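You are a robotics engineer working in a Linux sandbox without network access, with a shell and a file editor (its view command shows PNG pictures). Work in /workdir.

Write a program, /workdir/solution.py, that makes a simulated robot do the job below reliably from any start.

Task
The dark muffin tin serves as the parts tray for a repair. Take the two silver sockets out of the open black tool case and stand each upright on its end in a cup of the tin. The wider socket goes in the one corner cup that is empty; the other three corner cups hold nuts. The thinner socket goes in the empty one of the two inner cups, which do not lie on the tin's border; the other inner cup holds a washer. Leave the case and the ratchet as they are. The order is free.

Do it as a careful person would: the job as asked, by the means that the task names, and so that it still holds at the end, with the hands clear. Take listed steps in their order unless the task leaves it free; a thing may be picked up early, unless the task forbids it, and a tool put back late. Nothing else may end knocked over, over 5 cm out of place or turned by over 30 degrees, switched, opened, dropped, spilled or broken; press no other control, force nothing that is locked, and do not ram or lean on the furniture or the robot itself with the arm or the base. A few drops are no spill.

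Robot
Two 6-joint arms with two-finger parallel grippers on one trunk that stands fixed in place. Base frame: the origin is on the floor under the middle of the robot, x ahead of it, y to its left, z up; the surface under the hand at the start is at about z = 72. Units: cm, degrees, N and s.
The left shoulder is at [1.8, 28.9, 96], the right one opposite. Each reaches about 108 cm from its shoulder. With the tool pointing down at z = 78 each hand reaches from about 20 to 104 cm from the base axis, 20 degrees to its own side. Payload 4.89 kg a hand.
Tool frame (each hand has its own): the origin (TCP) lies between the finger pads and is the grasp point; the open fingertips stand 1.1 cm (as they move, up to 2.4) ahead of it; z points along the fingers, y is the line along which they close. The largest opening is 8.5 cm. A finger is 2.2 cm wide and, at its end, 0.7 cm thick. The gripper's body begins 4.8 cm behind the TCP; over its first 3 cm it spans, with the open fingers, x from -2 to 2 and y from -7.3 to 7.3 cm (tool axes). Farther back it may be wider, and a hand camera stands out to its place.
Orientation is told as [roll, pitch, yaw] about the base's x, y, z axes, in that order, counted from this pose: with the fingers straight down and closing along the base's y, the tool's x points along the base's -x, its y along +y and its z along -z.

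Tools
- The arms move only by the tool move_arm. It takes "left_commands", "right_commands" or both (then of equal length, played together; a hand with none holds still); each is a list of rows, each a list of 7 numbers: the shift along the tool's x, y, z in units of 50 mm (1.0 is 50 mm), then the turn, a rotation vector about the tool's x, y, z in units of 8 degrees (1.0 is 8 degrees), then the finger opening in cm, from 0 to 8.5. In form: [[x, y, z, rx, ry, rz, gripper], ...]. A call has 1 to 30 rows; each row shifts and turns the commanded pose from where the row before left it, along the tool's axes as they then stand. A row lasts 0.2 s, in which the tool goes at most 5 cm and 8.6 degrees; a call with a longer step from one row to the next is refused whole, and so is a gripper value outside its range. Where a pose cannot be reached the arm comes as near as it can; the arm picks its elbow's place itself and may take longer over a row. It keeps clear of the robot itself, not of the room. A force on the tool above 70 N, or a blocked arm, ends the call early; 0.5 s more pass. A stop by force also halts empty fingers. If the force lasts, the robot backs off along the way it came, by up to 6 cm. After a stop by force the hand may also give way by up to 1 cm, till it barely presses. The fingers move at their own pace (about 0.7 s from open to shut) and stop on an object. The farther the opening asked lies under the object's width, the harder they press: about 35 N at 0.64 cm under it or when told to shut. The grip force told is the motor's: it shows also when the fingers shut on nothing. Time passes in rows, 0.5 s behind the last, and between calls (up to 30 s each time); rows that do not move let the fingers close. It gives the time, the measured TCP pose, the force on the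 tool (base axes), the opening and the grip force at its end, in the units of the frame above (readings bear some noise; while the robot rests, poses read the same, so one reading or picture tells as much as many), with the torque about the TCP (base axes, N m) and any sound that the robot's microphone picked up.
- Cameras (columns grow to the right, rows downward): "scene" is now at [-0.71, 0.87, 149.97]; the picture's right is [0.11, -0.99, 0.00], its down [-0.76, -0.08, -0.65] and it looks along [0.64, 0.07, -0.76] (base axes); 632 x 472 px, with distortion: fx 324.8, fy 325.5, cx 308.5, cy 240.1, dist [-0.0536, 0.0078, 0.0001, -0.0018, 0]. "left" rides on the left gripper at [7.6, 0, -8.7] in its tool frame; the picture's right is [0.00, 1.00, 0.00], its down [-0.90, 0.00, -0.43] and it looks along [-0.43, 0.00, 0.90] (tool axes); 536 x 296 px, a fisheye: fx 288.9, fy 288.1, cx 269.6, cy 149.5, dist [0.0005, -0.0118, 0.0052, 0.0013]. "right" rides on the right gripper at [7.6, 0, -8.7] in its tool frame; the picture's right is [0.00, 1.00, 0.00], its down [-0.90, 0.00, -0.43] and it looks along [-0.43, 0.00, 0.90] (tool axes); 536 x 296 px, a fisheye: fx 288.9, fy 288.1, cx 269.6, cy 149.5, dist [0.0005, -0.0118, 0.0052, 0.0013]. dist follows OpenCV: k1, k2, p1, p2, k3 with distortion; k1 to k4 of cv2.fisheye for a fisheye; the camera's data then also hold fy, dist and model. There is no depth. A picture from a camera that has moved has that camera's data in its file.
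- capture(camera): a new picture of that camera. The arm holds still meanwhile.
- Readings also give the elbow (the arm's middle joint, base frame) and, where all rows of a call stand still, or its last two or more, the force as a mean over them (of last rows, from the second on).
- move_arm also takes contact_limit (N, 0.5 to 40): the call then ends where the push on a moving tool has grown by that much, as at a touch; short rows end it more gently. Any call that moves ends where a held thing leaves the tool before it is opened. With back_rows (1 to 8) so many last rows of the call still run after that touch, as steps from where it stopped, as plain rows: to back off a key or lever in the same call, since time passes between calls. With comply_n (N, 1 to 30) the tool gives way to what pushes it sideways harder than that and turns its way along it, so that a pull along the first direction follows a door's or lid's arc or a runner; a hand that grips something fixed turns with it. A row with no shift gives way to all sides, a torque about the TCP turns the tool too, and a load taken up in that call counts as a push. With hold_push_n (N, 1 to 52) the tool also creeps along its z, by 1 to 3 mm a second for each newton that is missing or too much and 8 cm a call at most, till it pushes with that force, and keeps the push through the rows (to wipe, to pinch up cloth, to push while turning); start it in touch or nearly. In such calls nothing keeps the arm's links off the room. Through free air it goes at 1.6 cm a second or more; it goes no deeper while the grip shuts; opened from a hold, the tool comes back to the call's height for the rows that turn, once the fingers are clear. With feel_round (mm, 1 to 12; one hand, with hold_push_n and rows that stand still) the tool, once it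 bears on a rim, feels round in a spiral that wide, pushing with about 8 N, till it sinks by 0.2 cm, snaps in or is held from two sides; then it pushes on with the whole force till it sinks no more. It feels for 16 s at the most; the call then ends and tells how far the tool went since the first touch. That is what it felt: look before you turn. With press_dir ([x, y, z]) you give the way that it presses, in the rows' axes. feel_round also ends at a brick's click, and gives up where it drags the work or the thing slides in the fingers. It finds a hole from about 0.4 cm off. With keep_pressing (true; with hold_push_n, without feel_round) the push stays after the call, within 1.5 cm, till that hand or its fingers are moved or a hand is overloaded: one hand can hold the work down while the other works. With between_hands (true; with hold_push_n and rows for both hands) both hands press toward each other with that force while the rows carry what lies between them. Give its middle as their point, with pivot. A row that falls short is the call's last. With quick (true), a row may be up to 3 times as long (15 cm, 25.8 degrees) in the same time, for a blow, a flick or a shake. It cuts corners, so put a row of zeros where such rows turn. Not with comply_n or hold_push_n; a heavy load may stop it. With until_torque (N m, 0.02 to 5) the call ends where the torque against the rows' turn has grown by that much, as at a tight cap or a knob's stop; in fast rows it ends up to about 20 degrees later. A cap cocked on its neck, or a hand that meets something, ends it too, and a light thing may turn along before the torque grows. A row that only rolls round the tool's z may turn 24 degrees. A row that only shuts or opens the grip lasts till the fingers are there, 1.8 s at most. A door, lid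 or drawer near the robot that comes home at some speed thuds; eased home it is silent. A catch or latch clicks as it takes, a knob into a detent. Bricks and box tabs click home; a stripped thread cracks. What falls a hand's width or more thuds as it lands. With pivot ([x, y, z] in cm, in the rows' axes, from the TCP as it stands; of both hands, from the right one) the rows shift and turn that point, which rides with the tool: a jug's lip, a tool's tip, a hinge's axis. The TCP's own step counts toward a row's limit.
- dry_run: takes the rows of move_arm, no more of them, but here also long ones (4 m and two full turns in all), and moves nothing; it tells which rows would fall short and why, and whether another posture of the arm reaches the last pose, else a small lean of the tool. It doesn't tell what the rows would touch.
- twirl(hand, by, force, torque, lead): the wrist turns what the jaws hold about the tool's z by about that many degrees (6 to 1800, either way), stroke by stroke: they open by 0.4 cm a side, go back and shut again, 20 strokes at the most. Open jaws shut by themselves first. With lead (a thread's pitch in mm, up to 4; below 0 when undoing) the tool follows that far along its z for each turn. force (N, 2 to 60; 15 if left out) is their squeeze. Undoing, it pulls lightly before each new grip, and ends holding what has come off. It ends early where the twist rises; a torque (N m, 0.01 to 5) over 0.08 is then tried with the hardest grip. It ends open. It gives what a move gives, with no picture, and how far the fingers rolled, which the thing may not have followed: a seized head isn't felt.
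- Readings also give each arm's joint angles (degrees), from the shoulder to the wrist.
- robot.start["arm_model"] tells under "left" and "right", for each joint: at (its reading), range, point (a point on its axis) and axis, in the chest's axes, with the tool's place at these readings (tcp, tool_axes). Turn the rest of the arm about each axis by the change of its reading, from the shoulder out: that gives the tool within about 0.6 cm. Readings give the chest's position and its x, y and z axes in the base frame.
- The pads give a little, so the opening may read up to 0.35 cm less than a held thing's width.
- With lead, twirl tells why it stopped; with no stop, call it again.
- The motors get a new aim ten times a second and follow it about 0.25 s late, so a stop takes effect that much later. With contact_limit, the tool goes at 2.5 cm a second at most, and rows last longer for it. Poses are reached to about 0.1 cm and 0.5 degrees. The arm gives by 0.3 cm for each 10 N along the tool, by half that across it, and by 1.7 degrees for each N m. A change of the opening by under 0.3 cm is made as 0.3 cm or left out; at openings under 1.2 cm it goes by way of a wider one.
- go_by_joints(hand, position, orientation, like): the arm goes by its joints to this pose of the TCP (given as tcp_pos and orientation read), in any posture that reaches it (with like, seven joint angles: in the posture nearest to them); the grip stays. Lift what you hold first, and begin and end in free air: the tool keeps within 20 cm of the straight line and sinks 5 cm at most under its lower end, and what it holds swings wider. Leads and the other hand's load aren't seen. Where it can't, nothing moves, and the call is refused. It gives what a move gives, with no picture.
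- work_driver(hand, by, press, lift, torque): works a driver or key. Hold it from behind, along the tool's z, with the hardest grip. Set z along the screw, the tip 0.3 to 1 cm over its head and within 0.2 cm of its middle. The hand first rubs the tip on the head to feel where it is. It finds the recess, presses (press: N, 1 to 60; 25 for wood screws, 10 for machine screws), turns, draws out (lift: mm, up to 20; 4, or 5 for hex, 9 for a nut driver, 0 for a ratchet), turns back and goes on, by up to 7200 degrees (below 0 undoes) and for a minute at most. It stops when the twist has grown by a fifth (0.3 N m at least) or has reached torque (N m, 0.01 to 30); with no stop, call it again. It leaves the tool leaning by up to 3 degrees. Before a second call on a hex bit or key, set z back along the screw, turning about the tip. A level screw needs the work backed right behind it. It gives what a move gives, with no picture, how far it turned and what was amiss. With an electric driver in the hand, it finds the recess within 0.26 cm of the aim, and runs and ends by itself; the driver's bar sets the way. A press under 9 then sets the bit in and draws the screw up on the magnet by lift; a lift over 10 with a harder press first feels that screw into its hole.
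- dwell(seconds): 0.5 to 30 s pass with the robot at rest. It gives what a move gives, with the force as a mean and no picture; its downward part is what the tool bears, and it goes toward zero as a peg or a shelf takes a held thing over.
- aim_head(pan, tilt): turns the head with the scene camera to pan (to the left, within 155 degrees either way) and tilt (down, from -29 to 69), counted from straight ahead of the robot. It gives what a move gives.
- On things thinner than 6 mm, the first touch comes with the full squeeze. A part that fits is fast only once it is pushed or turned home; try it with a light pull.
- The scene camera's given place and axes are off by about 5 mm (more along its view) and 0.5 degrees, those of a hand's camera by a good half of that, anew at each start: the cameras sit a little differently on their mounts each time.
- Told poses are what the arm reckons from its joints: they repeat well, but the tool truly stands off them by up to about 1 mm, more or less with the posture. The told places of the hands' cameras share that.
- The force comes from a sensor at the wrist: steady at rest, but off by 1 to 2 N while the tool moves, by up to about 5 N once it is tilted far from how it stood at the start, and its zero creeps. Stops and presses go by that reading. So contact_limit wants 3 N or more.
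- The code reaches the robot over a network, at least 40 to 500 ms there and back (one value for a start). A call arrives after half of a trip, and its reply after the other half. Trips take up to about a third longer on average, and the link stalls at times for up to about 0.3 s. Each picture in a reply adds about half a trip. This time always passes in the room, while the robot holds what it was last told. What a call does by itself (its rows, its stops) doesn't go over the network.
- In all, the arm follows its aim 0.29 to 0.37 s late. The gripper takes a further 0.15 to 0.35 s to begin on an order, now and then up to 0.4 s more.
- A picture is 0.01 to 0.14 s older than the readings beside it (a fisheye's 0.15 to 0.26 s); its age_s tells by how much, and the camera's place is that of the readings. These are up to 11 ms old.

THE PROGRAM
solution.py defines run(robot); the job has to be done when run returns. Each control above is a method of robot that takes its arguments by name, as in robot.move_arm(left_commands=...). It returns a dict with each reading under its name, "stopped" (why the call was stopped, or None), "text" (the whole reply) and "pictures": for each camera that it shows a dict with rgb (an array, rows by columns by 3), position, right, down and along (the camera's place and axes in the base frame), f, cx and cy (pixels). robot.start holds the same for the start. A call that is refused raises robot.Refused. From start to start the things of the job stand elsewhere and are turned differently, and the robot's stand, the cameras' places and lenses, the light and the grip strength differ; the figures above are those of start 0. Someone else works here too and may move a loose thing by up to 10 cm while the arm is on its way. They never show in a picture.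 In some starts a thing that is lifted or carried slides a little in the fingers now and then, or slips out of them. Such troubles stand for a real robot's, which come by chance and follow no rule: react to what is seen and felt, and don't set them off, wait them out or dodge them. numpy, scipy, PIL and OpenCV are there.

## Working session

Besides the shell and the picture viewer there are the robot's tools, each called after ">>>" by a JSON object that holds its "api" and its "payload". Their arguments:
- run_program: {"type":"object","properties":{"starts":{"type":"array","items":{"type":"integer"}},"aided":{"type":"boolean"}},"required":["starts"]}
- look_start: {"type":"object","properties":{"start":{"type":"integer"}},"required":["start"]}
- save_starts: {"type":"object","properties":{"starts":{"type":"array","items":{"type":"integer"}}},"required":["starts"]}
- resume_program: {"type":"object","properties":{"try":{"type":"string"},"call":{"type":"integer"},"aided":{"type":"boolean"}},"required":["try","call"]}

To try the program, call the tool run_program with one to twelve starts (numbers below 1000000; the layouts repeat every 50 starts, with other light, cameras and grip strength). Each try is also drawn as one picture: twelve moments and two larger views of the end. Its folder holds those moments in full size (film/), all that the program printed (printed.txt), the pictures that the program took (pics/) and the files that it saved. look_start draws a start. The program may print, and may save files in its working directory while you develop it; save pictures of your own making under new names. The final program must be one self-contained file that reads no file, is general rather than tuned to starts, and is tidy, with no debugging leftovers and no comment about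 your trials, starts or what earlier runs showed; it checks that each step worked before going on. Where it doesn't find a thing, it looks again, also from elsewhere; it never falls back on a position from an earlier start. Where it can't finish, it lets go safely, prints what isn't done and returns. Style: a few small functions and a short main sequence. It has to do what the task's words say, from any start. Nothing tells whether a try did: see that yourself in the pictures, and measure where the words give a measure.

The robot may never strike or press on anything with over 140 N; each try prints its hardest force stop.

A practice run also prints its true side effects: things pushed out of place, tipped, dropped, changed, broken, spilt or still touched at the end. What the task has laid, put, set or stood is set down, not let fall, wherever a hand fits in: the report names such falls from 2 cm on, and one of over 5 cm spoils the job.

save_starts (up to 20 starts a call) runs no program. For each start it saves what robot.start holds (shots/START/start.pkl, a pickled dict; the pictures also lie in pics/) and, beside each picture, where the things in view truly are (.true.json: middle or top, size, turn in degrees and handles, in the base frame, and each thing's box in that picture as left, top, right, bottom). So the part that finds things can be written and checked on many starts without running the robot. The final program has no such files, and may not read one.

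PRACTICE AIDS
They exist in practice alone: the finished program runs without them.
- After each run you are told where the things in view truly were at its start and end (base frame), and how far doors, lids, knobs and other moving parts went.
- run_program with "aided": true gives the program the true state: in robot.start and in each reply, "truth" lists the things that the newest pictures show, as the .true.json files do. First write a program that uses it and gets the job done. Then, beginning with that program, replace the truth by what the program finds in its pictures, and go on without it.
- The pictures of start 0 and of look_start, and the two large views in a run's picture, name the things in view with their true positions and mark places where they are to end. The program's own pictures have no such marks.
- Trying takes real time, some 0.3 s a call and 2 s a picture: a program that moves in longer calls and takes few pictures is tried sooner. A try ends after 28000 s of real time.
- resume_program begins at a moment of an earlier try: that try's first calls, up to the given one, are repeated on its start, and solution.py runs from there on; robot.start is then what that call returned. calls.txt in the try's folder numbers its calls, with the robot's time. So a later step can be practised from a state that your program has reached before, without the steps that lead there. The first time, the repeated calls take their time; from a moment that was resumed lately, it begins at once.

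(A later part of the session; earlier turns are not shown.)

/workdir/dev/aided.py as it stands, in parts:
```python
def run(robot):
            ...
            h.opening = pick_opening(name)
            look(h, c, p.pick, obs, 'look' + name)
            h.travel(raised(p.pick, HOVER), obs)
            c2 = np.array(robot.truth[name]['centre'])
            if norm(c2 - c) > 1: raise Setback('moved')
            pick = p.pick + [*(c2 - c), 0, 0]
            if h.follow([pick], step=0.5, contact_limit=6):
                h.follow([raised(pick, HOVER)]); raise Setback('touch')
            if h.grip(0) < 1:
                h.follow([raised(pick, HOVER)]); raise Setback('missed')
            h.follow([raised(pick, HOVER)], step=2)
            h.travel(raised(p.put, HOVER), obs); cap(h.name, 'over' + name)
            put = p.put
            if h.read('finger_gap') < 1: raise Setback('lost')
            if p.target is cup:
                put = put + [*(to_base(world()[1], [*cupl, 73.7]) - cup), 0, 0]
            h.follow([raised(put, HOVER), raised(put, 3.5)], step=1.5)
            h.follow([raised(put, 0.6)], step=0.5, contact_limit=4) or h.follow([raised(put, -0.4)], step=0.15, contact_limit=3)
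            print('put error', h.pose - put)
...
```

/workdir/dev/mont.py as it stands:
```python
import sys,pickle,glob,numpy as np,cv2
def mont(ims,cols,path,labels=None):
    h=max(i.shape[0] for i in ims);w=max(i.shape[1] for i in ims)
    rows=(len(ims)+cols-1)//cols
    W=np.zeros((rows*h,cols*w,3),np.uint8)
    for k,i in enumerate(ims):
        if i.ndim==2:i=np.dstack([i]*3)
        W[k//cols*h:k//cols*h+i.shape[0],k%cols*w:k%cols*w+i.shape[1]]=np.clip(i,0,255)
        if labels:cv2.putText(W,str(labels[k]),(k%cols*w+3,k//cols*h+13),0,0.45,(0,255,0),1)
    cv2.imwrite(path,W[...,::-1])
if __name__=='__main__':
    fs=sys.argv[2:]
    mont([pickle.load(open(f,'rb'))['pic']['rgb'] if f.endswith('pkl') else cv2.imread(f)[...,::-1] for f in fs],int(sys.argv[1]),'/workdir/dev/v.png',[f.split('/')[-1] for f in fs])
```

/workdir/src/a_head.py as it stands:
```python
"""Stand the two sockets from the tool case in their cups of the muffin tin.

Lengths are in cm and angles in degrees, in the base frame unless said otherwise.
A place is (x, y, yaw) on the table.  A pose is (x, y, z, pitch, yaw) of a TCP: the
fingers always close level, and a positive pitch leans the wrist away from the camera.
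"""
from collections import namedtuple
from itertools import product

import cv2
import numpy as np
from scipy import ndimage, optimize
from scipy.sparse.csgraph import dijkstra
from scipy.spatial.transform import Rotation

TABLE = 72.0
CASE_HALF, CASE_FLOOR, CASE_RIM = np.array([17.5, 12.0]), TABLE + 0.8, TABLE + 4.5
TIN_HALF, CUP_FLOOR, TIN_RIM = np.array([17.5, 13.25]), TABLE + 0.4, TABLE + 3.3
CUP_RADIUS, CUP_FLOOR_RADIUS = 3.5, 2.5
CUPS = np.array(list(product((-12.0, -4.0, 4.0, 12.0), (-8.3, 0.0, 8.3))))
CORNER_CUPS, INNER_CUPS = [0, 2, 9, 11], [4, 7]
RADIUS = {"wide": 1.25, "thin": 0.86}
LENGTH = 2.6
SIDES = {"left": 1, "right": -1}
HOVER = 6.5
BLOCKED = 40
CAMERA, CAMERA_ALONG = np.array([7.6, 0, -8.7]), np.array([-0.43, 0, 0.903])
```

>>> {"api": "run_program", "payload": {"starts": [0,4,11,17,24,28], "aided": true}}

```text
start 0: the program ran to its end; ended at 132 s after 64 calls; force stops 0; side effects: none; picture: runs/005_start0/film.png
truly, at the start (base frame, cm): socket middle [73.4, -2.2, 74.1], turned -151.0 degrees; muffin tin top [71.7, -17.0, 72.4], turned -90.0 degrees; socket middle [90.0, 7.0, 74.1], turned -151.0 degrees; muffin tin top [80.0, -25.0, 72.4], turned -90.0 degrees; tool case middle [80.9, 11.2, 74.2], turned -151.0 degrees; ratchet middle [80.0, 12.9, 74.4], turned -151.0 degrees; nut middle [71.7, -41.0, 72.8], turned -90.0 degrees; muffin tin middle [80.0, -29.0, 73.6], turned -90.0 degrees; washer middle [80.0, -33.0, 72.5], turned -90.0 degrees; nut middle [88.3, -17.0, 72.8], turned -90.0 degrees; tool case lid middle [89.3, -4.0, 88.3], turned to 100.0 degrees (shut 0.0, open 100.0); nut middle [88.3, -41.0, 72.8], turned -90.0 degrees
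truly, at the end (base frame, cm): socket middle [70.3, 0.8, 74.0], turned -44.0 degrees; muffin tin top [71.7, -17.0, 72.4], turned -90.0 degrees; socket middle [79.9, -25.0, 73.7], turned -166.0 degrees; muffin tin top [80.0, -25.0, 72.4], turned -90.0 degrees; tool case middle [80.9, 11.2, 74.2], turned -151.0 degrees; ratchet middle [80.0, 12.9, 74.4], turned -151.0 degrees; tool case lid middle [89.3, -4.0, 88.3], turned to 100.0 degrees (shut 0.0, open 100.0); muffin tin middle [80.0, -29.0, 73.6], turned -90.0 degrees
truly, parts that move: tool case lid turns from 0 (shut) to 100 (open) degrees: 100 at the start, 100 to 100 on the way, 100 at the end

start 4: the program ran to its end; ended at 118 s after 61 calls; force stops 0; side effects: none; picture: runs/005_start4/film.png
truly, at the start (base frame, cm): socket middle [66.6, 30.3, 74.1], turned 94.0 degrees; muffin tin top [66.7, -17.0, 72.4], turned -90.0 degrees; socket middle [67.8, 11.3, 74.1], turned 94.0 degrees; muffin tin top [75.0, -25.0, 72.4], turned -90.0 degrees; tool case middle [75.5, 17.7, 74.2], turned 94.0 degrees; ratchet middle [77.4, 17.9, 74.4], turned 94.0 degrees; tool case lid middle [58.1, 16.6, 88.3], turned to 100.0 degrees (shut 0.0, open 100.0); nut middle [66.7, -41.0, 72.8], turned -90.0 degrees; muffin tin middle [75.0, -29.0, 73.6], turned -90.0 degrees; washer middle [75.0, -33.0, 72.5], turned -90.0 degrees; nut middle [83.3, -41.0, 72.8], turned -90.0 degrees; nut middle [83.3, -17.0, 72.8], turned -90.0 degrees; poker set box middle [105.0, -30.5, 81.6], turned -88.0 degrees; photo frames box middle [105.0, -30.5, 77.1], turned -92.0 degrees
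truly, at the end (base frame, cm): socket middle [66.6, -17.1, 73.7], turned 130.0 degrees; muffin tin top [66.6, -17.1, 72.4], turned -90.0 degrees; socket middle [75.0, -25.0, 73.7], turned 93.0 degrees; muffin tin top [75.0, -25.0, 72.4], turned -90.0 degrees; tool case middle [75.5, 17.7, 74.2], turned 94.0 degrees; ratchet middle [77.4, 17.9, 74.4], turned 94.0 degrees; tool case lid middle [58.1, 16.6, 88.3], turned to 100.0 degrees (shut 0.0, open 100.0); muffin tin middle [75.0, -29.0, 73.6], turned -90.0 degrees; washer middle [75.0, -33.0, 72.5], turned -90.0 degrees
truly, parts that move: tool case lid turns from 0 (shut) to 100 (open) degrees: 100 at the start, 100 to 100 on the way, 100 at the end; test page button slides from 0 (shut) to 2 (open) mm: -0 at the start, -0 to -0 on the way, -0 at the end; paper tray slides from 0 (shut) to 225 (open) mm: 0 at the start, 0 to 0 on the way, 0 at the end

start 11: the program ran to its end; ended at 130 s after 62 calls; force stops 0; side effects: none; picture: runs/005_start11/film.png
truly, at the start (base frame, cm): socket middle [91.0, 23.8, 74.1], turned 21.0 degrees; muffin tin top [71.7, -17.0, 72.4], turned -90.0 degrees; socket middle [73.3, 16.9, 74.1], turned 21.0 degrees; muffin tin top [80.0, -25.0, 72.4], turned -90.0 degrees; tool case middle [81.8, 11.5, 74.2], turned 21.0 degrees; ratchet middle [82.5, 9.8, 74.4], turned 21.0 degrees; nut middle [71.7, -41.0, 72.8], turned -90.0 degrees; muffin tin middle [80.0, -29.0, 73.6], turned -90.0 degrees; washer middle [80.0, -33.0, 72.5], turned -90.0 degrees; nut middle [88.3, -17.0, 72.8], turned -90.0 degrees; nut middle [88.3, -41.0, 72.8], turned -90.0 degrees
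truly, at the end (base frame, cm): socket middle [71.7, -17.0, 73.7], turned 67.0 degrees; muffin tin top [71.7, -17.0, 72.4], turned -90.0 degrees; socket middle [80.0, -24.9, 73.7], turned 26.0 degrees; muffin tin top [80.0, -25.0, 72.4], turned -90.0 degrees; tool case middle [81.8, 11.5, 74.2], turned 21.0 degrees; ratchet middle [82.5, 9.8, 74.4], turned 21.0 degrees; tool case lid middle [75.5, 27.8, 88.3], turned to 100.0 degrees (shut 0.0, open 100.0); muffin tin middle [80.0, -29.0, 73.6], turned -90.0 degrees
truly, parts that move: tool case lid turns from 0 (shut) to 100 (open) degrees: 100 at the start, 100 to 100 on the way, 100 at the end; test page button slides from 0 (shut) to 2 (open) mm: -0 at the start, -0 to -0 on the way, -0 at the end; paper tray slides from 0 (shut) to 225 (open) mm: 0 at the start, 0 to 0 on the way, 0 at the end

start 17: the program ran to its end; ended at 84 s after 46 calls; force stops 0; side effects: none; picture: runs/005_start17/film.png
truly, at the start (base frame, cm): socket middle [99.5, 6.5, 74.1], turned -51.0 degrees; muffin tin top [63.4, -2.6, 72.4], turned -135.0 degrees; socket middle [87.6, 21.3, 74.1], turned -51.0 degrees; muffin tin top [63.6, -14.1, 72.4], turned -135.0 degrees; tool case middle [85.0, 11.6, 74.2], turned -51.0 degrees; ratchet middle [83.5, 10.4, 74.4], turned -51.0 degrees; nut middle [58.2, -31.3, 72.8], turned -135.0 degrees; muffin tin middle [60.8, -17.0, 73.6], turned -135.0 degrees; washer middle [58.0, -19.8, 72.5], turned -135.0 degrees; poker set box middle [81.0, -39.2, 81.6], turned -133.0 degrees; photo frames box middle [81.0, -39.2, 77.1], turned -137.0 degrees; nut middle [75.2, -14.4, 72.8], turned -135.0 degrees; nut middle [46.4, -19.6, 72.8], turned -135.0 degrees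; shelf kit box middle [81.0, -39.2, 73.7], turned -134.0 degrees; lease page middle [55.5, -60.5, 72.0], its own corners [[52.1, -43.2, 72.0], [37.9, -59.5, 72.0], [59.0, -77.8, 72.1], [73.1, -61.5, 72.1]], 100% lying open; tool case lid middle [98.6, 22.5, 88.3], turned to 100.0 degrees (shut 0.0, open 100.0)
truly, at the end (base frame, cm): socket middle [63.4, -2.7, 73.7], turned -31.0 degrees; muffin tin top [63.4, -2.6, 72.4], turned -135.0 degrees; socket middle [63.6, -14.2, 73.7], turned -51.0 degrees; muffin tin top [63.6, -14.2, 72.4], turned -135.0 degrees; tool case middle [85.0, 11.6, 74.2], turned -51.0 degrees; ratchet middle [83.5, 10.4, 74.4], turned -51.0 degrees; tool case lid middle [98.6, 22.5, 88.3], turned to 100.0 degrees (shut 0.0, open 100.0); poker set box middle [81.0, -39.2, 81.6], turned -133.0 degrees; photo frames box middle [81.0, -39.2, 77.1], turned -137.0 degrees; muffin tin middle [60.8, -17.0, 73.6], turned -135.0 degrees; nut middle [58.2, -31.4, 72.8], turned -135.0 degrees; washer middle [58.0, -19.8, 72.5], turned -135.0 degrees
truly, parts that move: tool case lid turns from 0 (shut) to 100 (open) degrees: 100 at the start, 100 to 100 on the way, 100 at the end; test page button slides from 0 (shut) to 2 (open) mm: -0 at the start, -0 to -0 on the way, -0 at the end

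start 24: the program ran to its end; ended at 198 s after 92 calls; force stops 0; side effects: none; picture: runs/005_start24/film.png
truly, at the start (base frame, cm): socket middle [61.8, 5.6, 74.1], turned -163.0 degrees; socket middle [80.0, 11.3, 74.1], turned -163.0 degrees; muffin tin top [99.0, -7.1, 72.4], turned -45.0 degrees; tool case middle [71.9, 17.3, 74.2], turned -163.0 degrees; ratchet middle [71.4, 19.1, 74.4], turned -163.0 degrees; tool case lid middle [77.1, 0.6, 88.3], turned to 100.0 degrees (shut 0.0, open 100.0); test page button middle [60.6, 63.5, 86.5], slid to -0.0 (shut 0.0, open 0.2); charging cable middle [60.1, 51.2, 72.3]; muffin tin middle [101.8, -9.9, 73.6], turned -45.0 degrees; nut middle [104.4, -24.3, 72.8], turned -45.0 degrees; washer middle [104.7, -12.7, 72.5], turned -45.0 degrees; printer cable middle [41.2, 47.4, 72.3]
truly, at the end (base frame, cm): socket middle [87.4, -7.3, 73.7], turned -133.0 degrees; muffin tin top [87.4, -7.3, 72.4], turned -45.0 degrees; socket middle [98.9, -7.1, 73.7], turned -180.0 degrees; muffin tin top [98.9, -7.1, 72.4], turned -45.0 degrees; tool case middle [71.9, 17.3, 74.2], turned -163.0 degrees; ratchet middle [71.4, 19.1, 74.4], turned -163.0 degrees; tool case lid middle [77.1, 0.6, 88.3], turned to 100.0 degrees (shut 0.0, open 100.0)
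truly, parts that move: tool case lid turns from 0 (shut) to 100 (open) degrees: 100 at the start, 100 to 100 on the way, 100 at the end; test page button slides from 0 (shut) to 2 (open) mm: -0 at the start, -0 to -0 on the way, -0 at the end; copy button slides from 0 (shut) to 2 (open) mm: -0 at the start, -0 to -0 on the way, -0 at the end; printer power button slides from 0 (shut) to 2 (open) mm: -0 at the start, -0 to -0 on the way, -0 at the end; scanner lid turns from 0 (shut) to 80 (open) degrees: -0 at the start, -0 to -0 on the way, -0 at the end

start 28: the program ran to its end; ended at 152 s after 78 calls; force stops 0; side effects: none; picture: runs/005_start28/film.png
truly, at the start (base frame, cm): socket middle [101.9, 9.0, 74.1], turned -12.0 degrees; muffin tin top [71.7, -22.0, 72.4], turned -90.0 degrees; socket middle [83.4, 12.9, 74.1], turned -12.0 degrees; muffin tin top [80.0, -30.0, 72.4], turned -90.0 degrees; tool case middle [87.5, 3.7, 74.2], turned -12.0 degrees; ratchet middle [87.1, 1.9, 74.4], turned -12.0 degrees; tool case lid middle [91.1, 20.8, 88.3], turned to 100.0 degrees (shut 0.0, open 100.0); nut middle [71.7, -46.0, 72.8], turned -90.0 degrees; muffin tin middle [80.0, -34.0, 73.6], turned -90.0 degrees; washer middle [80.0, -38.0, 72.5], turned -90.0 degrees; printer cable middle [77.7, 49.3, 72.3]; charging cable middle [93.7, 38.7, 72.3]; nut middle [88.3, -46.0, 72.8], turned -90.0 degrees; nut middle [88.3, -22.0, 72.8], turned -90.0 degrees
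truly, at the end (base frame, cm): socket middle [71.7, -22.0, 73.7], turned -66.0 degrees; muffin tin top [71.7, -22.0, 72.4], turned -90.0 degrees; socket middle [79.9, -30.0, 73.7], turned -13.0 degrees; muffin tin top [80.0, -30.0, 72.4], turned -90.0 degrees; tool case middle [87.3, 4.0, 74.2], turned -13.0 degrees; ratchet middle [86.9, 2.2, 74.4], turned -13.0 degrees; tool case lid middle [91.2, 21.0, 88.3], turned to 100.0 degrees (shut 0.0, open 100.0); muffin tin middle [80.0, -34.0, 73.6], turned -90.0 degrees
truly, parts that move: tool case lid turns from 0 (shut) to 100 (open) degrees: 100 at the start, 100 to 100 on the way, 100 at the end; test page button slides from 0 (shut) to 2 (open) mm: -0 at the start, -0 to -0 on the way, -0 at the end; paper tray slides from 0 (shut) to 225 (open) mm: 0 at the start, 0 to 0 on the way, 0 at the end
```

```bash
cd /workdir; for d in runs/005*; do echo $d; grep -E -B3 'SETBACK|LYING' $d/log.txt | cut -c1-260; grep -E '^look' $d/log.txt | tr '\n' ' '; grep "\['" $d/log.txt | grep -v 'force on the tool changed' | cut -c1-260; done
```

```text
runs/005_start0
      TRUTH wide [73.3, 3.4, 74.1] 5.0 tilt 0
    33.3 l 24 [71.44, -17.22, 82.21] [0.1, -14.9, 34.8] F [0.0, 0.3, 0.5] gap 0.0 28.1 
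    cap 4 left overwide
SETBACK lost
--
      TRUTH wide [70.3, 0.8, 74.0] -44.0 tilt 90
    66.6 r 10 [71.46, -17.33, 82.2] [0.0, -15.1, 50.0] F [0.0, -0.5, 0.1] gap 0.0 26.3 
    cap 10 right overwide
SETBACK lost
--
    cap 12 scene survey
    cap 13 left survey
    cap 14 right survey
LYING {'name': 'socket', 'centre': [70.3, 0.8, 74.0], 'size': [2.5, 2.5, 2.6], 'yaw': -44.0, 'tilt': 90, 'foot_top_z': [72.3, 75.6]}
look [ 0. -2. 14.  0.  0.] 1.8750797384296183 look [ 0.  2. 14.  0.  0.] 1.8398365782277724 look [-4. -2.  7.  0.  0.] 1.224832232111153 look [-6.  0.  7.  0.  0.] 1.203422898699718     26.0 l 6 [73.54, -1.83, 82.66] [-0.1, -14.8, -109.8] F [0.2, -0.4, 0.1] gap 0.0 28.8 ['stopped in row 6 (left hand): the held thing left the tool; the commanded pose is now the measured one']
    62.9 r 6 [73.09, 3.02, 82.66] [0.2, -15.1, 64.8] F [0.7, -0.9, 0.3] gap 0.0 26.5 ['stopped in row 6 (right hand): the held thing left the tool; the commanded pose is now the measured one']
runs/005_start11
look [-4. -4. 10.  0.  0.] 1.7763965534210908 look [ 0. -6. 10.  0.  0.] 2.0451589212226686 look [-4. -4.  7.  0.  0.] 0.9987470464810344 look [-4. -4.  7.  0.  0.] 0.9556228091496278 look [-4.  0. 14.  0.  0.] 1.6502781506663613 look [-4.  2. 10.  0.  0.] 1.4219168325298868 runs/005_start17
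look [-4. -2.  7.  0.  0.] 1.1785314602821773 look [-4. -4.  7.  0.  0.] 0.9998055104615258 look [ 4. -2. 14.  0.  0.] 1.6297177054970557 look [ 0.  0. 14.  0.  0.] 1.4977518418625022 runs/005_start24
      TRUTH wide [68.3, 9.1, 74.1] -164.0 tilt 0
    27.8 r 1 [61.31, 5.66, 76.11] [0.2, 20.1, 164.8] F [-1.1, 0.2, 0.4] gap 0.0 27.3 
    29.4 r 4 [61.27, 5.66, 82.61] [-0.2, 19.7, 165.2] F [-0.9, 0.4, 0.1] gap 0.0 27.3 
SETBACK missed
look [-6.  0.  7.  0.  0.] 0.9858644087078785 look [2. 6. 7. 0. 0.] 0.9967995432810834 look [6. 2. 7. 0. 0.] 0.9987750299621361 look [ 2.  0. 14.  0.  0.] 1.859256138961263 look [-2.  0. 14.  0.  0.] 2.644907275623245 look [0. 4. 7. 0. 0.] 0.936287027226658 look [6. 2. 7. 0. 0.] 0.9834951804102691 look [ 0.  0. 14.  0.  0.] 2.2800820208669155 look [-2.  0. 14.  0.  0.] 2.968744944667814 runs/005_start28
      TRUTH wide [81.6, 11.3, 74.1] -71.0 tilt 0
    65.4 r 12 [71.56, -22.07, 82.23] [0.1, -4.8, 39.9] F [0.1, 0.4, 0.0] gap 0.0 29.8 
    cap 7 right overwide
SETBACK lost
look [-4. -2.  7.  0.  0.] 1.644900553641567 look [-2. -6. 14.  0.  0.] 2.8835453779754836 look [ 0.  0. 14.  0.  0.] 1.587225586513688 look [-4. -2.  7.  0.  0.] 1.0278323425650953 look [-4. -2.  7.  0.  0.] 0.9442889347724155 look [-4.  2. 14.  0.  0.] 2.3932041170320932 look [ 0.  2. 14.  0.  0.] 1.5232224269094128     24.9 l 16 [100.34, 8.2, 75.58] [0.4, 50.0, -149.5] F [-2.1, 0.0, 0.2] gap 3.88 0.0 ['the left forearm leant on something, up to 7 N']
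    62.2 r 6 [78.82, 11.71, 82.72] [0.1, -4.9, 40.0] F [-0.3, 0.3, 0.0] gap 0.0 29.8 ['stopped in row 5 (right hand): the held thing left the tool; the commanded pose is now the measured one']
runs/005_start4
look [6. 0. 7. 0. 0.] 1.0130781563172104 look [4. 2. 7. 0. 0.] 0.951249738610835 look [ 2. -4.  7.  0.  0.] 0.9771394219086486 look [ 2. -4.  7.  0.  0.] 0.9353567274525364 look [ 2. -4.  7.  0.  0.] 0.9419773876513483 look [ 2. -4.  7.  0.  0.] 0.9389630912281374 
```

```bash
cd /workdir && grep -B5 -A2 'left the tool' runs/005_start0/log.txt runs/005_start28/log.txt -h | cut -c1-150; python3 dev/mont.py 3 runs/005_start0/cap_0{03,09,13,14,15,17}* runs/005_start11/cap_00{3,5,8}* runs/005_start28/cap_00{3,6}* runs/005_start24/cap_002*
```

```text
    16.7 l 19 [73.49, -3.85, 90.21] [-0.2, -14.9, -109.8] F [-0.1, 0.1, 0.6] gap 3.88 0.1 
    cap 3 left lookwide
    18.6 l 5 [73.56, -1.84, 82.63] [0.1, -15.1, -110.2] F [-0.2, -0.3, 0.9] gap 3.88 0.0 
    22.4 l 15 [73.58, -1.84, 76.19] [0.1, -15.1, -110.2] F [-0.3, -0.3, 0.9] gap 3.88 0.1 
    24.0 l 1 [73.58, -1.84, 76.19] [0.1, -15.1, -110.2] F [-0.3, -0.4, 0.9] gap 2.52 34.9 
    26.0 l 6 [73.54, -1.83, 82.66] [-0.1, -14.8, -109.8] F [0.2, -0.4, 0.1] gap 0.0 28.8 ['stopped in row 6 (left hand): the held thing left the tool;
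      TRUTH wide [73.3, 3.4, 74.1] 5.0 tilt 0
    33.3 l 24 [71.44, -17.22, 82.21] [0.1, -14.9, 34.8] F [0.0, 0.3, 0.5] gap 0.0 28.1 
--
    53.9 r 14 [73.01, 5.0, 90.03] [0.2, -14.7, 64.8] F [0.5, -1.0, 0.8] gap 3.92 0.0 
    cap 9 right lookwide
    55.9 r 5 [73.15, 3.04, 82.64] [-0.3, -14.9, 65.4] F [0.7, -0.4, 0.9] gap 3.92 0.0 
    59.6 r 15 [73.17, 3.04, 76.21] [0.2, -15.1, 64.8] F [0.8, -0.6, 1.1] gap 3.92 0.0 
    61.2 r 1 [73.17, 3.04, 76.22] [0.2, -15.1, 64.8] F [0.7, -0.7, 0.9] gap 2.44 34.6 
    62.9 r 6 [73.09, 3.02, 82.66] [0.2, -15.1, 64.8] F [0.7, -0.9, 0.3] gap 0.0 26.5 ['stopped in row 6 (right hand): the held thing left the tool; th
      TRUTH wide [70.3, 0.8, 74.0] -44.0 tilt 90
    66.6 r 10 [71.46, -17.33, 82.2] [0.0, -15.1, 50.0] F [0.0, -0.5, 0.1] gap 0.0 26.3 
--
    53.6 r 25 [78.77, 11.81, 90.18] [0.1, -4.9, 40.0] F [-0.1, 0.1, 0.0] gap 3.88 0.0 
    cap 6 right lookwide
    55.5 r 5 [78.76, 11.68, 82.7] [-0.2, -5.2, 40.0] F [0.0, 0.1, 0.6] gap 3.88 0.0 
    59.5 r 16 [78.81, 11.7, 76.24] [0.1, -4.8, 40.0] F [-0.2, 0.5, 0.6] gap 3.88 0.1 
    60.8 r 1 [78.81, 11.7, 76.26] [0.1, -4.8, 39.9] F [0.1, 0.2, 0.8] gap 2.43 36.6 
    62.2 r 6 [78.82, 11.71, 82.72] [0.1, -4.9, 40.0] F [-0.3, 0.3, 0.0] gap 0.0 29.8 ['stopped in row 5 (right hand): the held thing left the tool; th
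      TRUTH wide [81.6, 11.3, 74.1] -71.0 tilt 0
    65.4 r 12 [71.56, -22.07, 82.23] [0.1, -4.8, 39.9] F [0.1, 0.4, 0.0] gap 0.0 29.8 
```

View /workdir/dev/v.png

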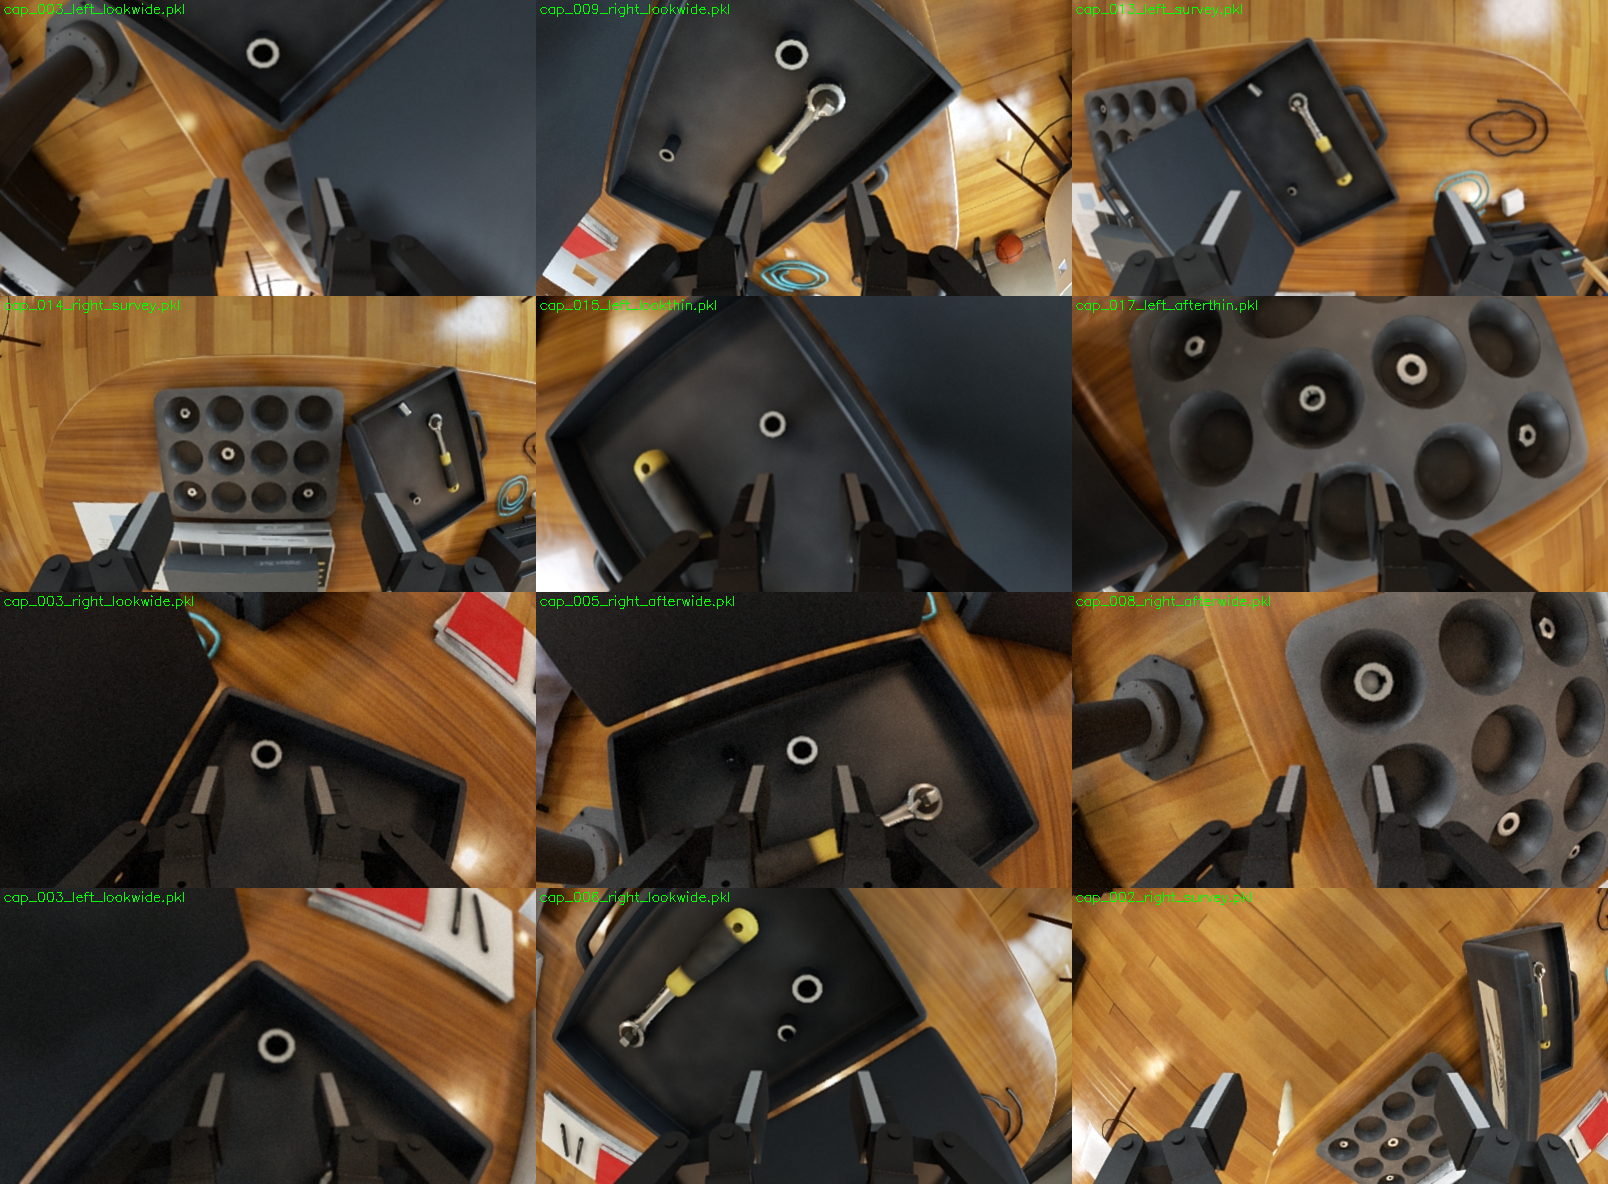

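```bash
cd /workdir && sed -i 's/if h.grip(0) < 1:/if h.grip(2 * RADIUS[name] - 0.7) < 2 * RADIUS[name] - 0.45:/; s/h.follow(\[raised(pick, HOVER)\], step=2)/h.follow([raised(pick, HOVER)], step=1)/; s/if h.read(.finger_gap.) < 1:/if h.read("finger_gap") < 2 * RADIUS[name] - 0.45:/' dev/aided.py && cat src/a_head.py src/b_geom.py src/c_plan.py src/e_rig.py dev/log.py dev/aided.py > solution.py
```

```text
(no output)
```

>>> {"api": "run_program", "payload": {"starts": [0,28,9,14,23,27], "aided": true}}

```text
start 0: the program ran to its end; ended at 135 s after 62 calls; force stops 0; side effects: none; picture: runs/006_start0/film.png
truly, at the start (base frame, cm): socket middle [73.4, -2.2, 74.1], turned -151.0 degrees; muffin tin top [71.7, -17.0, 72.4], turned -90.0 degrees; socket middle [90.0, 7.0, 74.1], turned -151.0 degrees; muffin tin top [80.0, -25.0, 72.4], turned -90.0 degrees; tool case middle [80.9, 11.2, 74.2], turned -151.0 degrees; ratchet middle [80.0, 12.9, 74.4], turned -151.0 degrees; nut middle [71.7, -41.0, 72.8], turned -90.0 degrees; muffin tin middle [80.0, -29.0, 73.6], turned -90.0 degrees; washer middle [80.0, -33.0, 72.5], turned -90.0 degrees; nut middle [88.3, -17.0, 72.8], turned -90.0 degrees; tool case lid middle [89.3, -4.0, 88.3], turned to 100.0 degrees (shut 0.0, open 100.0); nut middle [88.3, -41.0, 72.8], turned -90.0 degrees
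truly, at the end (base frame, cm): socket middle [71.7, -17.1, 73.7], turned -1.0 degrees; muffin tin top [71.7, -17.1, 72.4], turned -90.0 degrees; socket middle [80.0, -25.2, 73.7], turned 140.0 degrees; muffin tin top [80.0, -25.1, 72.4], turned -90.0 degrees; tool case middle [80.9, 11.2, 74.2], turned -151.0 degrees; ratchet middle [80.0, 12.9, 74.4], turned -151.0 degrees; tool case lid middle [89.3, -4.0, 88.3], turned to 100.0 degrees (shut 0.0, open 100.0); muffin tin middle [80.0, -29.1, 73.6], turned -90.0 degrees
truly, parts that move: tool case lid turns from 0 (shut) to 100 (open) degrees: 100 at the start, 100 to 100 on the way, 100 at the end; test page button slides from 0 (shut) to 2 (open) mm: -0 at the start, -0 to -0 on the way, -0 at the end

start 28: the program ran to its end; ended at 132 s after 71 calls; force stops 0; side effects: none; picture: runs/006_start28/film.png
truly, at the start (base frame, cm): socket middle [101.9, 9.0, 74.1], turned -12.0 degrees; muffin tin top [71.7, -22.0, 72.4], turned -90.0 degrees; socket middle [83.4, 12.9, 74.1], turned -12.0 degrees; muffin tin top [80.0, -30.0, 72.4], turned -90.0 degrees; tool case middle [87.5, 3.7, 74.2], turned -12.0 degrees; ratchet middle [87.1, 1.9, 74.4], turned -12.0 degrees; tool case lid middle [91.1, 20.8, 88.3], turned to 100.0 degrees (shut 0.0, open 100.0); nut middle [71.7, -46.0, 72.8], turned -90.0 degrees; muffin tin middle [80.0, -34.0, 73.6], turned -90.0 degrees; washer middle [80.0, -38.0, 72.5], turned -90.0 degrees; printer cable middle [77.7, 49.3, 72.3]; charging cable middle [93.7, 38.7, 72.3]; nut middle [88.3, -46.0, 72.8], turned -90.0 degrees; nut middle [88.3, -22.0, 72.8], turned -90.0 degrees
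truly, at the end (base frame, cm): socket middle [71.6, -22.2, 73.7], turned 77.0 degrees; muffin tin top [71.7, -22.0, 72.4], turned -90.0 degrees; socket middle [79.9, -30.0, 73.7], turned -15.0 degrees; muffin tin top [80.0, -30.0, 72.4], turned -90.0 degrees; tool case middle [87.5, 3.7, 74.2], turned -12.0 degrees; ratchet middle [87.1, 1.9, 74.4], turned -12.0 degrees; tool case lid middle [91.1, 20.8, 88.3], turned to 100.0 degrees (shut 0.0, open 100.0); muffin tin middle [80.0, -34.0, 73.6], turned -90.0 degrees
truly, parts that move: tool case lid turns from 0 (shut) to 100 (open) degrees: 100 at the start, 100 to 100 on the way, 100 at the end; test page button slides from 0 (shut) to 2 (open) mm: -0 at the start, -0 to -0 on the way, -0 at the end; paper tray slides from 0 (shut) to 225 (open) mm: 0 at the start, 0 to 0 on the way, 0 at the end

start 9: the program ran to its end; ended at 128 s after 61 calls; force stops 0; side effects: none; picture: runs/006_start9/film.png
truly, at the start (base frame, cm): socket middle [70.7, 31.2, 74.1], turned 84.0 degrees; muffin tin top [71.7, -17.0, 72.4], turned -90.0 degrees; socket middle [68.6, 12.4, 74.1], turned 84.0 degrees; muffin tin top [80.0, -25.0, 72.4], turned -90.0 degrees; tool case middle [77.3, 17.4, 74.2], turned 84.0 degrees; ratchet middle [79.2, 17.2, 74.4], turned 84.0 degrees; tool case lid middle [60.0, 19.3, 88.3], turned to 100.0 degrees (shut 0.0, open 100.0); nut middle [71.7, -41.0, 72.8], turned -90.0 degrees; muffin tin middle [80.0, -29.0, 73.6], turned -90.0 degrees; washer middle [80.0, -33.0, 72.5], turned -90.0 degrees; printer cable middle [77.7, 54.3, 72.3]; charging cable middle [93.7, 43.7, 72.3]; nut middle [88.3, -41.0, 72.8], turned -90.0 degrees; test page button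 middle [102.8, 52.0, 86.5], slid to -0.0 (shut 0.0, open 0.2); nut middle [88.3, -17.0, 72.8], turned -90.0 degrees; phone charger middle [95.0, 57.0, 73.4], turned -70.0 degrees
truly, at the end (base frame, cm): socket middle [71.7, -16.9, 73.7], turned 75.0 degrees; muffin tin top [71.7, -17.0, 72.4], turned -90.0 degrees; socket middle [80.0, -25.0, 73.7], turned 82.0 degrees; muffin tin top [80.0, -25.0, 72.4], turned -90.0 degrees; tool case middle [77.3, 17.4, 74.2], turned 84.0 degrees; ratchet middle [79.2, 17.2, 74.4], turned 84.0 degrees; tool case lid middle [60.0, 19.3, 88.3], turned to 100.0 degrees (shut 0.0, open 100.0); muffin tin middle [80.0, -29.0, 73.6], turned -90.0 degrees
truly, parts that move: tool case lid turns from 0 (shut) to 100 (open) degrees: 100 at the start, 100 to 100 on the way, 100 at the end; test page button slides from 0 (shut) to 2 (open) mm: -0 at the start, -0 to -0 on the way, -0 at the end; paper tray slides from 0 (shut) to 225 (open) mm: 0 at the start, 0 to 0 on the way, 0 at the end

start 14: the program ran to its end; ended at 88 s after 45 calls; force stops 0; side effects: none; picture: runs/006_start14/film.png
truly, at the start (base frame, cm): socket middle [76.5, 4.9, 74.1], turned -171.0 degrees; muffin tin top [63.4, -2.6, 72.4], turned -135.0 degrees; socket middle [95.3, 8.0, 74.1], turned -171.0 degrees; muffin tin top [63.6, -14.1, 72.4], turned -135.0 degrees; tool case middle [88.1, 15.0, 74.2], turned -171.0 degrees; ratchet middle [87.8, 16.9, 74.4], turned -171.0 degrees; muffin tin middle [60.8, -17.0, 73.6], turned -135.0 degrees; washer middle [58.0, -19.8, 72.5], turned -135.0 degrees; nut middle [58.2, -31.3, 72.8], turned -135.0 degrees; nut middle [46.4, -19.6, 72.8], turned -135.0 degrees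; nut middle [75.2, -14.4, 72.8], turned -135.0 degrees; poker set box middle [81.0, -39.2, 81.6], turned -133.0 degrees; photo frames box middle [81.0, -39.2, 77.1], turned -137.0 degrees; shelf kit box middle [81.0, -39.2, 73.7], turned -134.0 degrees; tool case lid middle [90.9, -2.2, 88.3], turned to 100.0 degrees (shut 0.0, open 100.0)
truly, at the end (base frame, cm): socket middle [63.4, -2.6, 73.7], turned -155.0 degrees; muffin tin top [63.4, -2.6, 72.4], turned -135.0 degrees; socket middle [63.6, -14.1, 73.7], turned -171.0 degrees; muffin tin top [63.7, -14.2, 72.4], turned -135.0 degrees; tool case middle [88.1, 15.0, 74.2], turned -171.0 degrees; ratchet middle [87.8, 16.9, 74.4], turned -171.0 degrees; tool case lid middle [90.9, -2.2, 88.3], turned to 100.0 degrees (shut 0.0, open 100.0); poker set box middle [81.0, -39.2, 81.6], turned -133.0 degrees; photo frames box middle [81.0, -39.2, 77.1], turned -137.0 degrees; muffin tin middle [60.8, -17.0, 73.6], turned -135.0 degrees; nut middle [58.2, -31.4, 72.8], turned -135.0 degrees; washer middle [58.0, -19.8, 72.5], turned -135.0 degrees; nut middle [75.2, -14.4, 72.8], turned -135.0 degrees
truly, parts that move: tool case lid turns from 0 (shut) to 100 (open) degrees: 100 at the start, 100 to 100 on the way, 100 at the end; test page button slides from 0 (shut) to 2 (open) mm: -0 at the start, -0 to -0 on the way, -0 at the end

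start 23: the program ran to its end; ended at 95 s after 45 calls; force stops 0; side effects: none; picture: runs/006_start23/film.png
truly, at the start (base frame, cm): socket middle [83.2, 27.8, 74.1], turned 53.0 degrees; muffin tin top [71.7, -17.0, 72.4], turned -90.0 degrees; socket middle [71.7, 12.7, 74.1], turned 53.0 degrees; muffin tin top [80.0, -25.0, 72.4], turned -90.0 degrees; tool case middle [81.7, 12.5, 74.2], turned 53.0 degrees; ratchet middle [83.2, 11.4, 74.4], turned 53.0 degrees; tool case lid middle [67.9, 23.1, 88.3], turned to 100.0 degrees (shut 0.0, open 100.0); nut middle [71.7, -41.0, 72.8], turned -90.0 degrees; muffin tin middle [80.0, -29.0, 73.6], turned -90.0 degrees; washer middle [80.0, -33.0, 72.5], turned -90.0 degrees; printer cable middle [77.7, 54.3, 72.3]; nut middle [88.3, -41.0, 72.8], turned -90.0 degrees; charging cable middle [93.7, 43.7, 72.3]; nut middle [88.3, -17.0, 72.8], turned -90.0 degrees; test page button middle [102.8, 52.0, 86.5], slid to -0.0 (shut 0.0, open 0.2); phone charger middle [95.0, 57.0, 73.4], turned -70.0 degrees
truly, at the end (base frame, cm): socket middle [71.8, -16.9, 73.7], turned -113.0 degrees; muffin tin top [71.6, -17.1, 72.4], turned -90.0 degrees; socket middle [80.0, -24.9, 73.7], turned 53.0 degrees; muffin tin top [80.0, -25.0, 72.4], turned -90.0 degrees; tool case middle [81.7, 12.5, 74.2], turned 53.0 degrees; ratchet middle [83.2, 11.4, 74.4], turned 53.0 degrees; tool case lid middle [67.9, 23.1, 88.3], turned to 100.0 degrees (shut 0.0, open 100.0); muffin tin middle [80.0, -29.0, 73.6], turned -90.0 degrees
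truly, parts that move: tool case lid turns from 0 (shut) to 100 (open) degrees: 100 at the start, 100 to 100 on the way, 100 at the end; test page button slides from 0 (shut) to 2 (open) mm: -0 at the start, -0 to -0 on the way, -0 at the end; paper tray slides from 0 (shut) to 225 (open) mm: 0 at the start, 0 to 0 on the way, 0 at the end; copy button slides from 0 (shut) to 2 (open) mm: -0 at the start, -0 to -0 on the way, -0 at the end; scanner lid turns from 0 (shut) to 80 (open) degrees: -0 at the start, -0 to -0 on the way, -0 at the end

start 27: the program ran to its end; ended at 112 s after 48 calls; force stops 0; side effects: none; picture: runs/006_start27/film.png
truly, at the start (base frame, cm): socket middle [68.2, 12.6, 74.1], turned -173.0 degrees; muffin tin top [66.7, -12.0, 72.4], turned -90.0 degrees; socket middle [87.1, 14.9, 74.1], turned -173.0 degrees; muffin tin top [75.0, -20.0, 72.4], turned -90.0 degrees; tool case middle [80.2, 22.3, 74.2], turned -173.0 degrees; ratchet middle [80.0, 24.2, 74.4], turned -173.0 degrees; muffin tin middle [75.0, -24.0, 73.6], turned -90.0 degrees; nut middle [66.7, -36.0, 72.8], turned -90.0 degrees; washer middle [75.0, -28.0, 72.5], turned -90.0 degrees; nut middle [83.3, -12.0, 72.8], turned -90.0 degrees; nut middle [83.3, -36.0, 72.8], turned -90.0 degrees; tool case lid middle [82.3, 5.0, 88.3], turned to 100.0 degrees (shut 0.0, open 100.0)
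truly, at the end (base frame, cm): socket middle [66.8, -12.0, 73.7], turned -58.0 degrees; muffin tin top [66.7, -12.0, 72.4], turned -90.0 degrees; socket middle [75.1, -20.0, 73.7], turned -19.0 degrees; muffin tin top [75.0, -20.0, 72.4], turned -90.0 degrees; tool case middle [80.4, 22.4, 74.2], turned -173.0 degrees; ratchet middle [80.1, 24.3, 74.4], turned -173.0 degrees; tool case lid middle [82.5, 5.3, 88.4], turned to 98.9 degrees (shut 0.0, open 100.0); muffin tin middle [75.0, -24.0, 73.6], turned -90.0 degrees; washer middle [75.0, -28.0, 72.5], turned -90.0 degrees; nut middle [66.6, -36.0, 72.8], turned -90.0 degrees
truly, parts that move: tool case lid turns from 0 (shut) to 100 (open) degrees: 100 at the start, 98.9 to 100 on the way, 98.9 at the end; test page button slides from 0 (shut) to 2 (open) mm: -0 at the start, -0 to -0 on the way, -0 at the end
```

```bash
cd /workdir; for d in runs/006*; do echo $d; grep -E -B3 'SETBACK|LYING' $d/log.txt | grep -E 'TRUTH|SETB|LYING' | cut -c1-160;  grep "\['" $d/log.txt | grep -v 'force on the tool changed' | cut -c1-200; grep TRUTH $d/log.txt | grep -v 'tilt [012]$'; done
```

```text
runs/006_start0
      TRUTH paper stack [132.0, 7.0, 72.5] -87.0 tilt 0
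      TRUTH paper stack [132.0, 7.0, 73.5] -94.0 tilt 0
SETBACK missed
runs/006_start14
runs/006_start23
runs/006_start27
    87.3 l 5 [74.48, -20.36, 79.22] [0.1, 24.8, -144.9] F [1.8, -0.4, 0.0] gap 1.68 18.7 ['the left forearm leant on something, up to 14 N']
    89.7 l 8 [74.47, -20.32, 76.18] [0.4, 25.2, -144.8] F [1.2, 0.1, -0.1] gap 1.68 19.0 ['the left forearm leant on something, up to 7 N']
runs/006_start28
      TRUTH paper stack [132.0, 2.0, 72.5] -87.0 tilt 0
      TRUTH pen [131.8, -2.0, 74.5] -90.0 tilt 0
      TRUTH pen [131.8, -5.5, 74.5] -82.0 tilt 0
SETBACK moved
    86.7 r 5 [71.89, -22.15, 79.25] [0.0, 9.9, -39.9] F [0.2, 0.5, 0.1] gap 1.75 0.1 ['stopped in row 5 (right hand): the held thing left the tool; the commanded pose is now the measured one']
runs/006_start9
```

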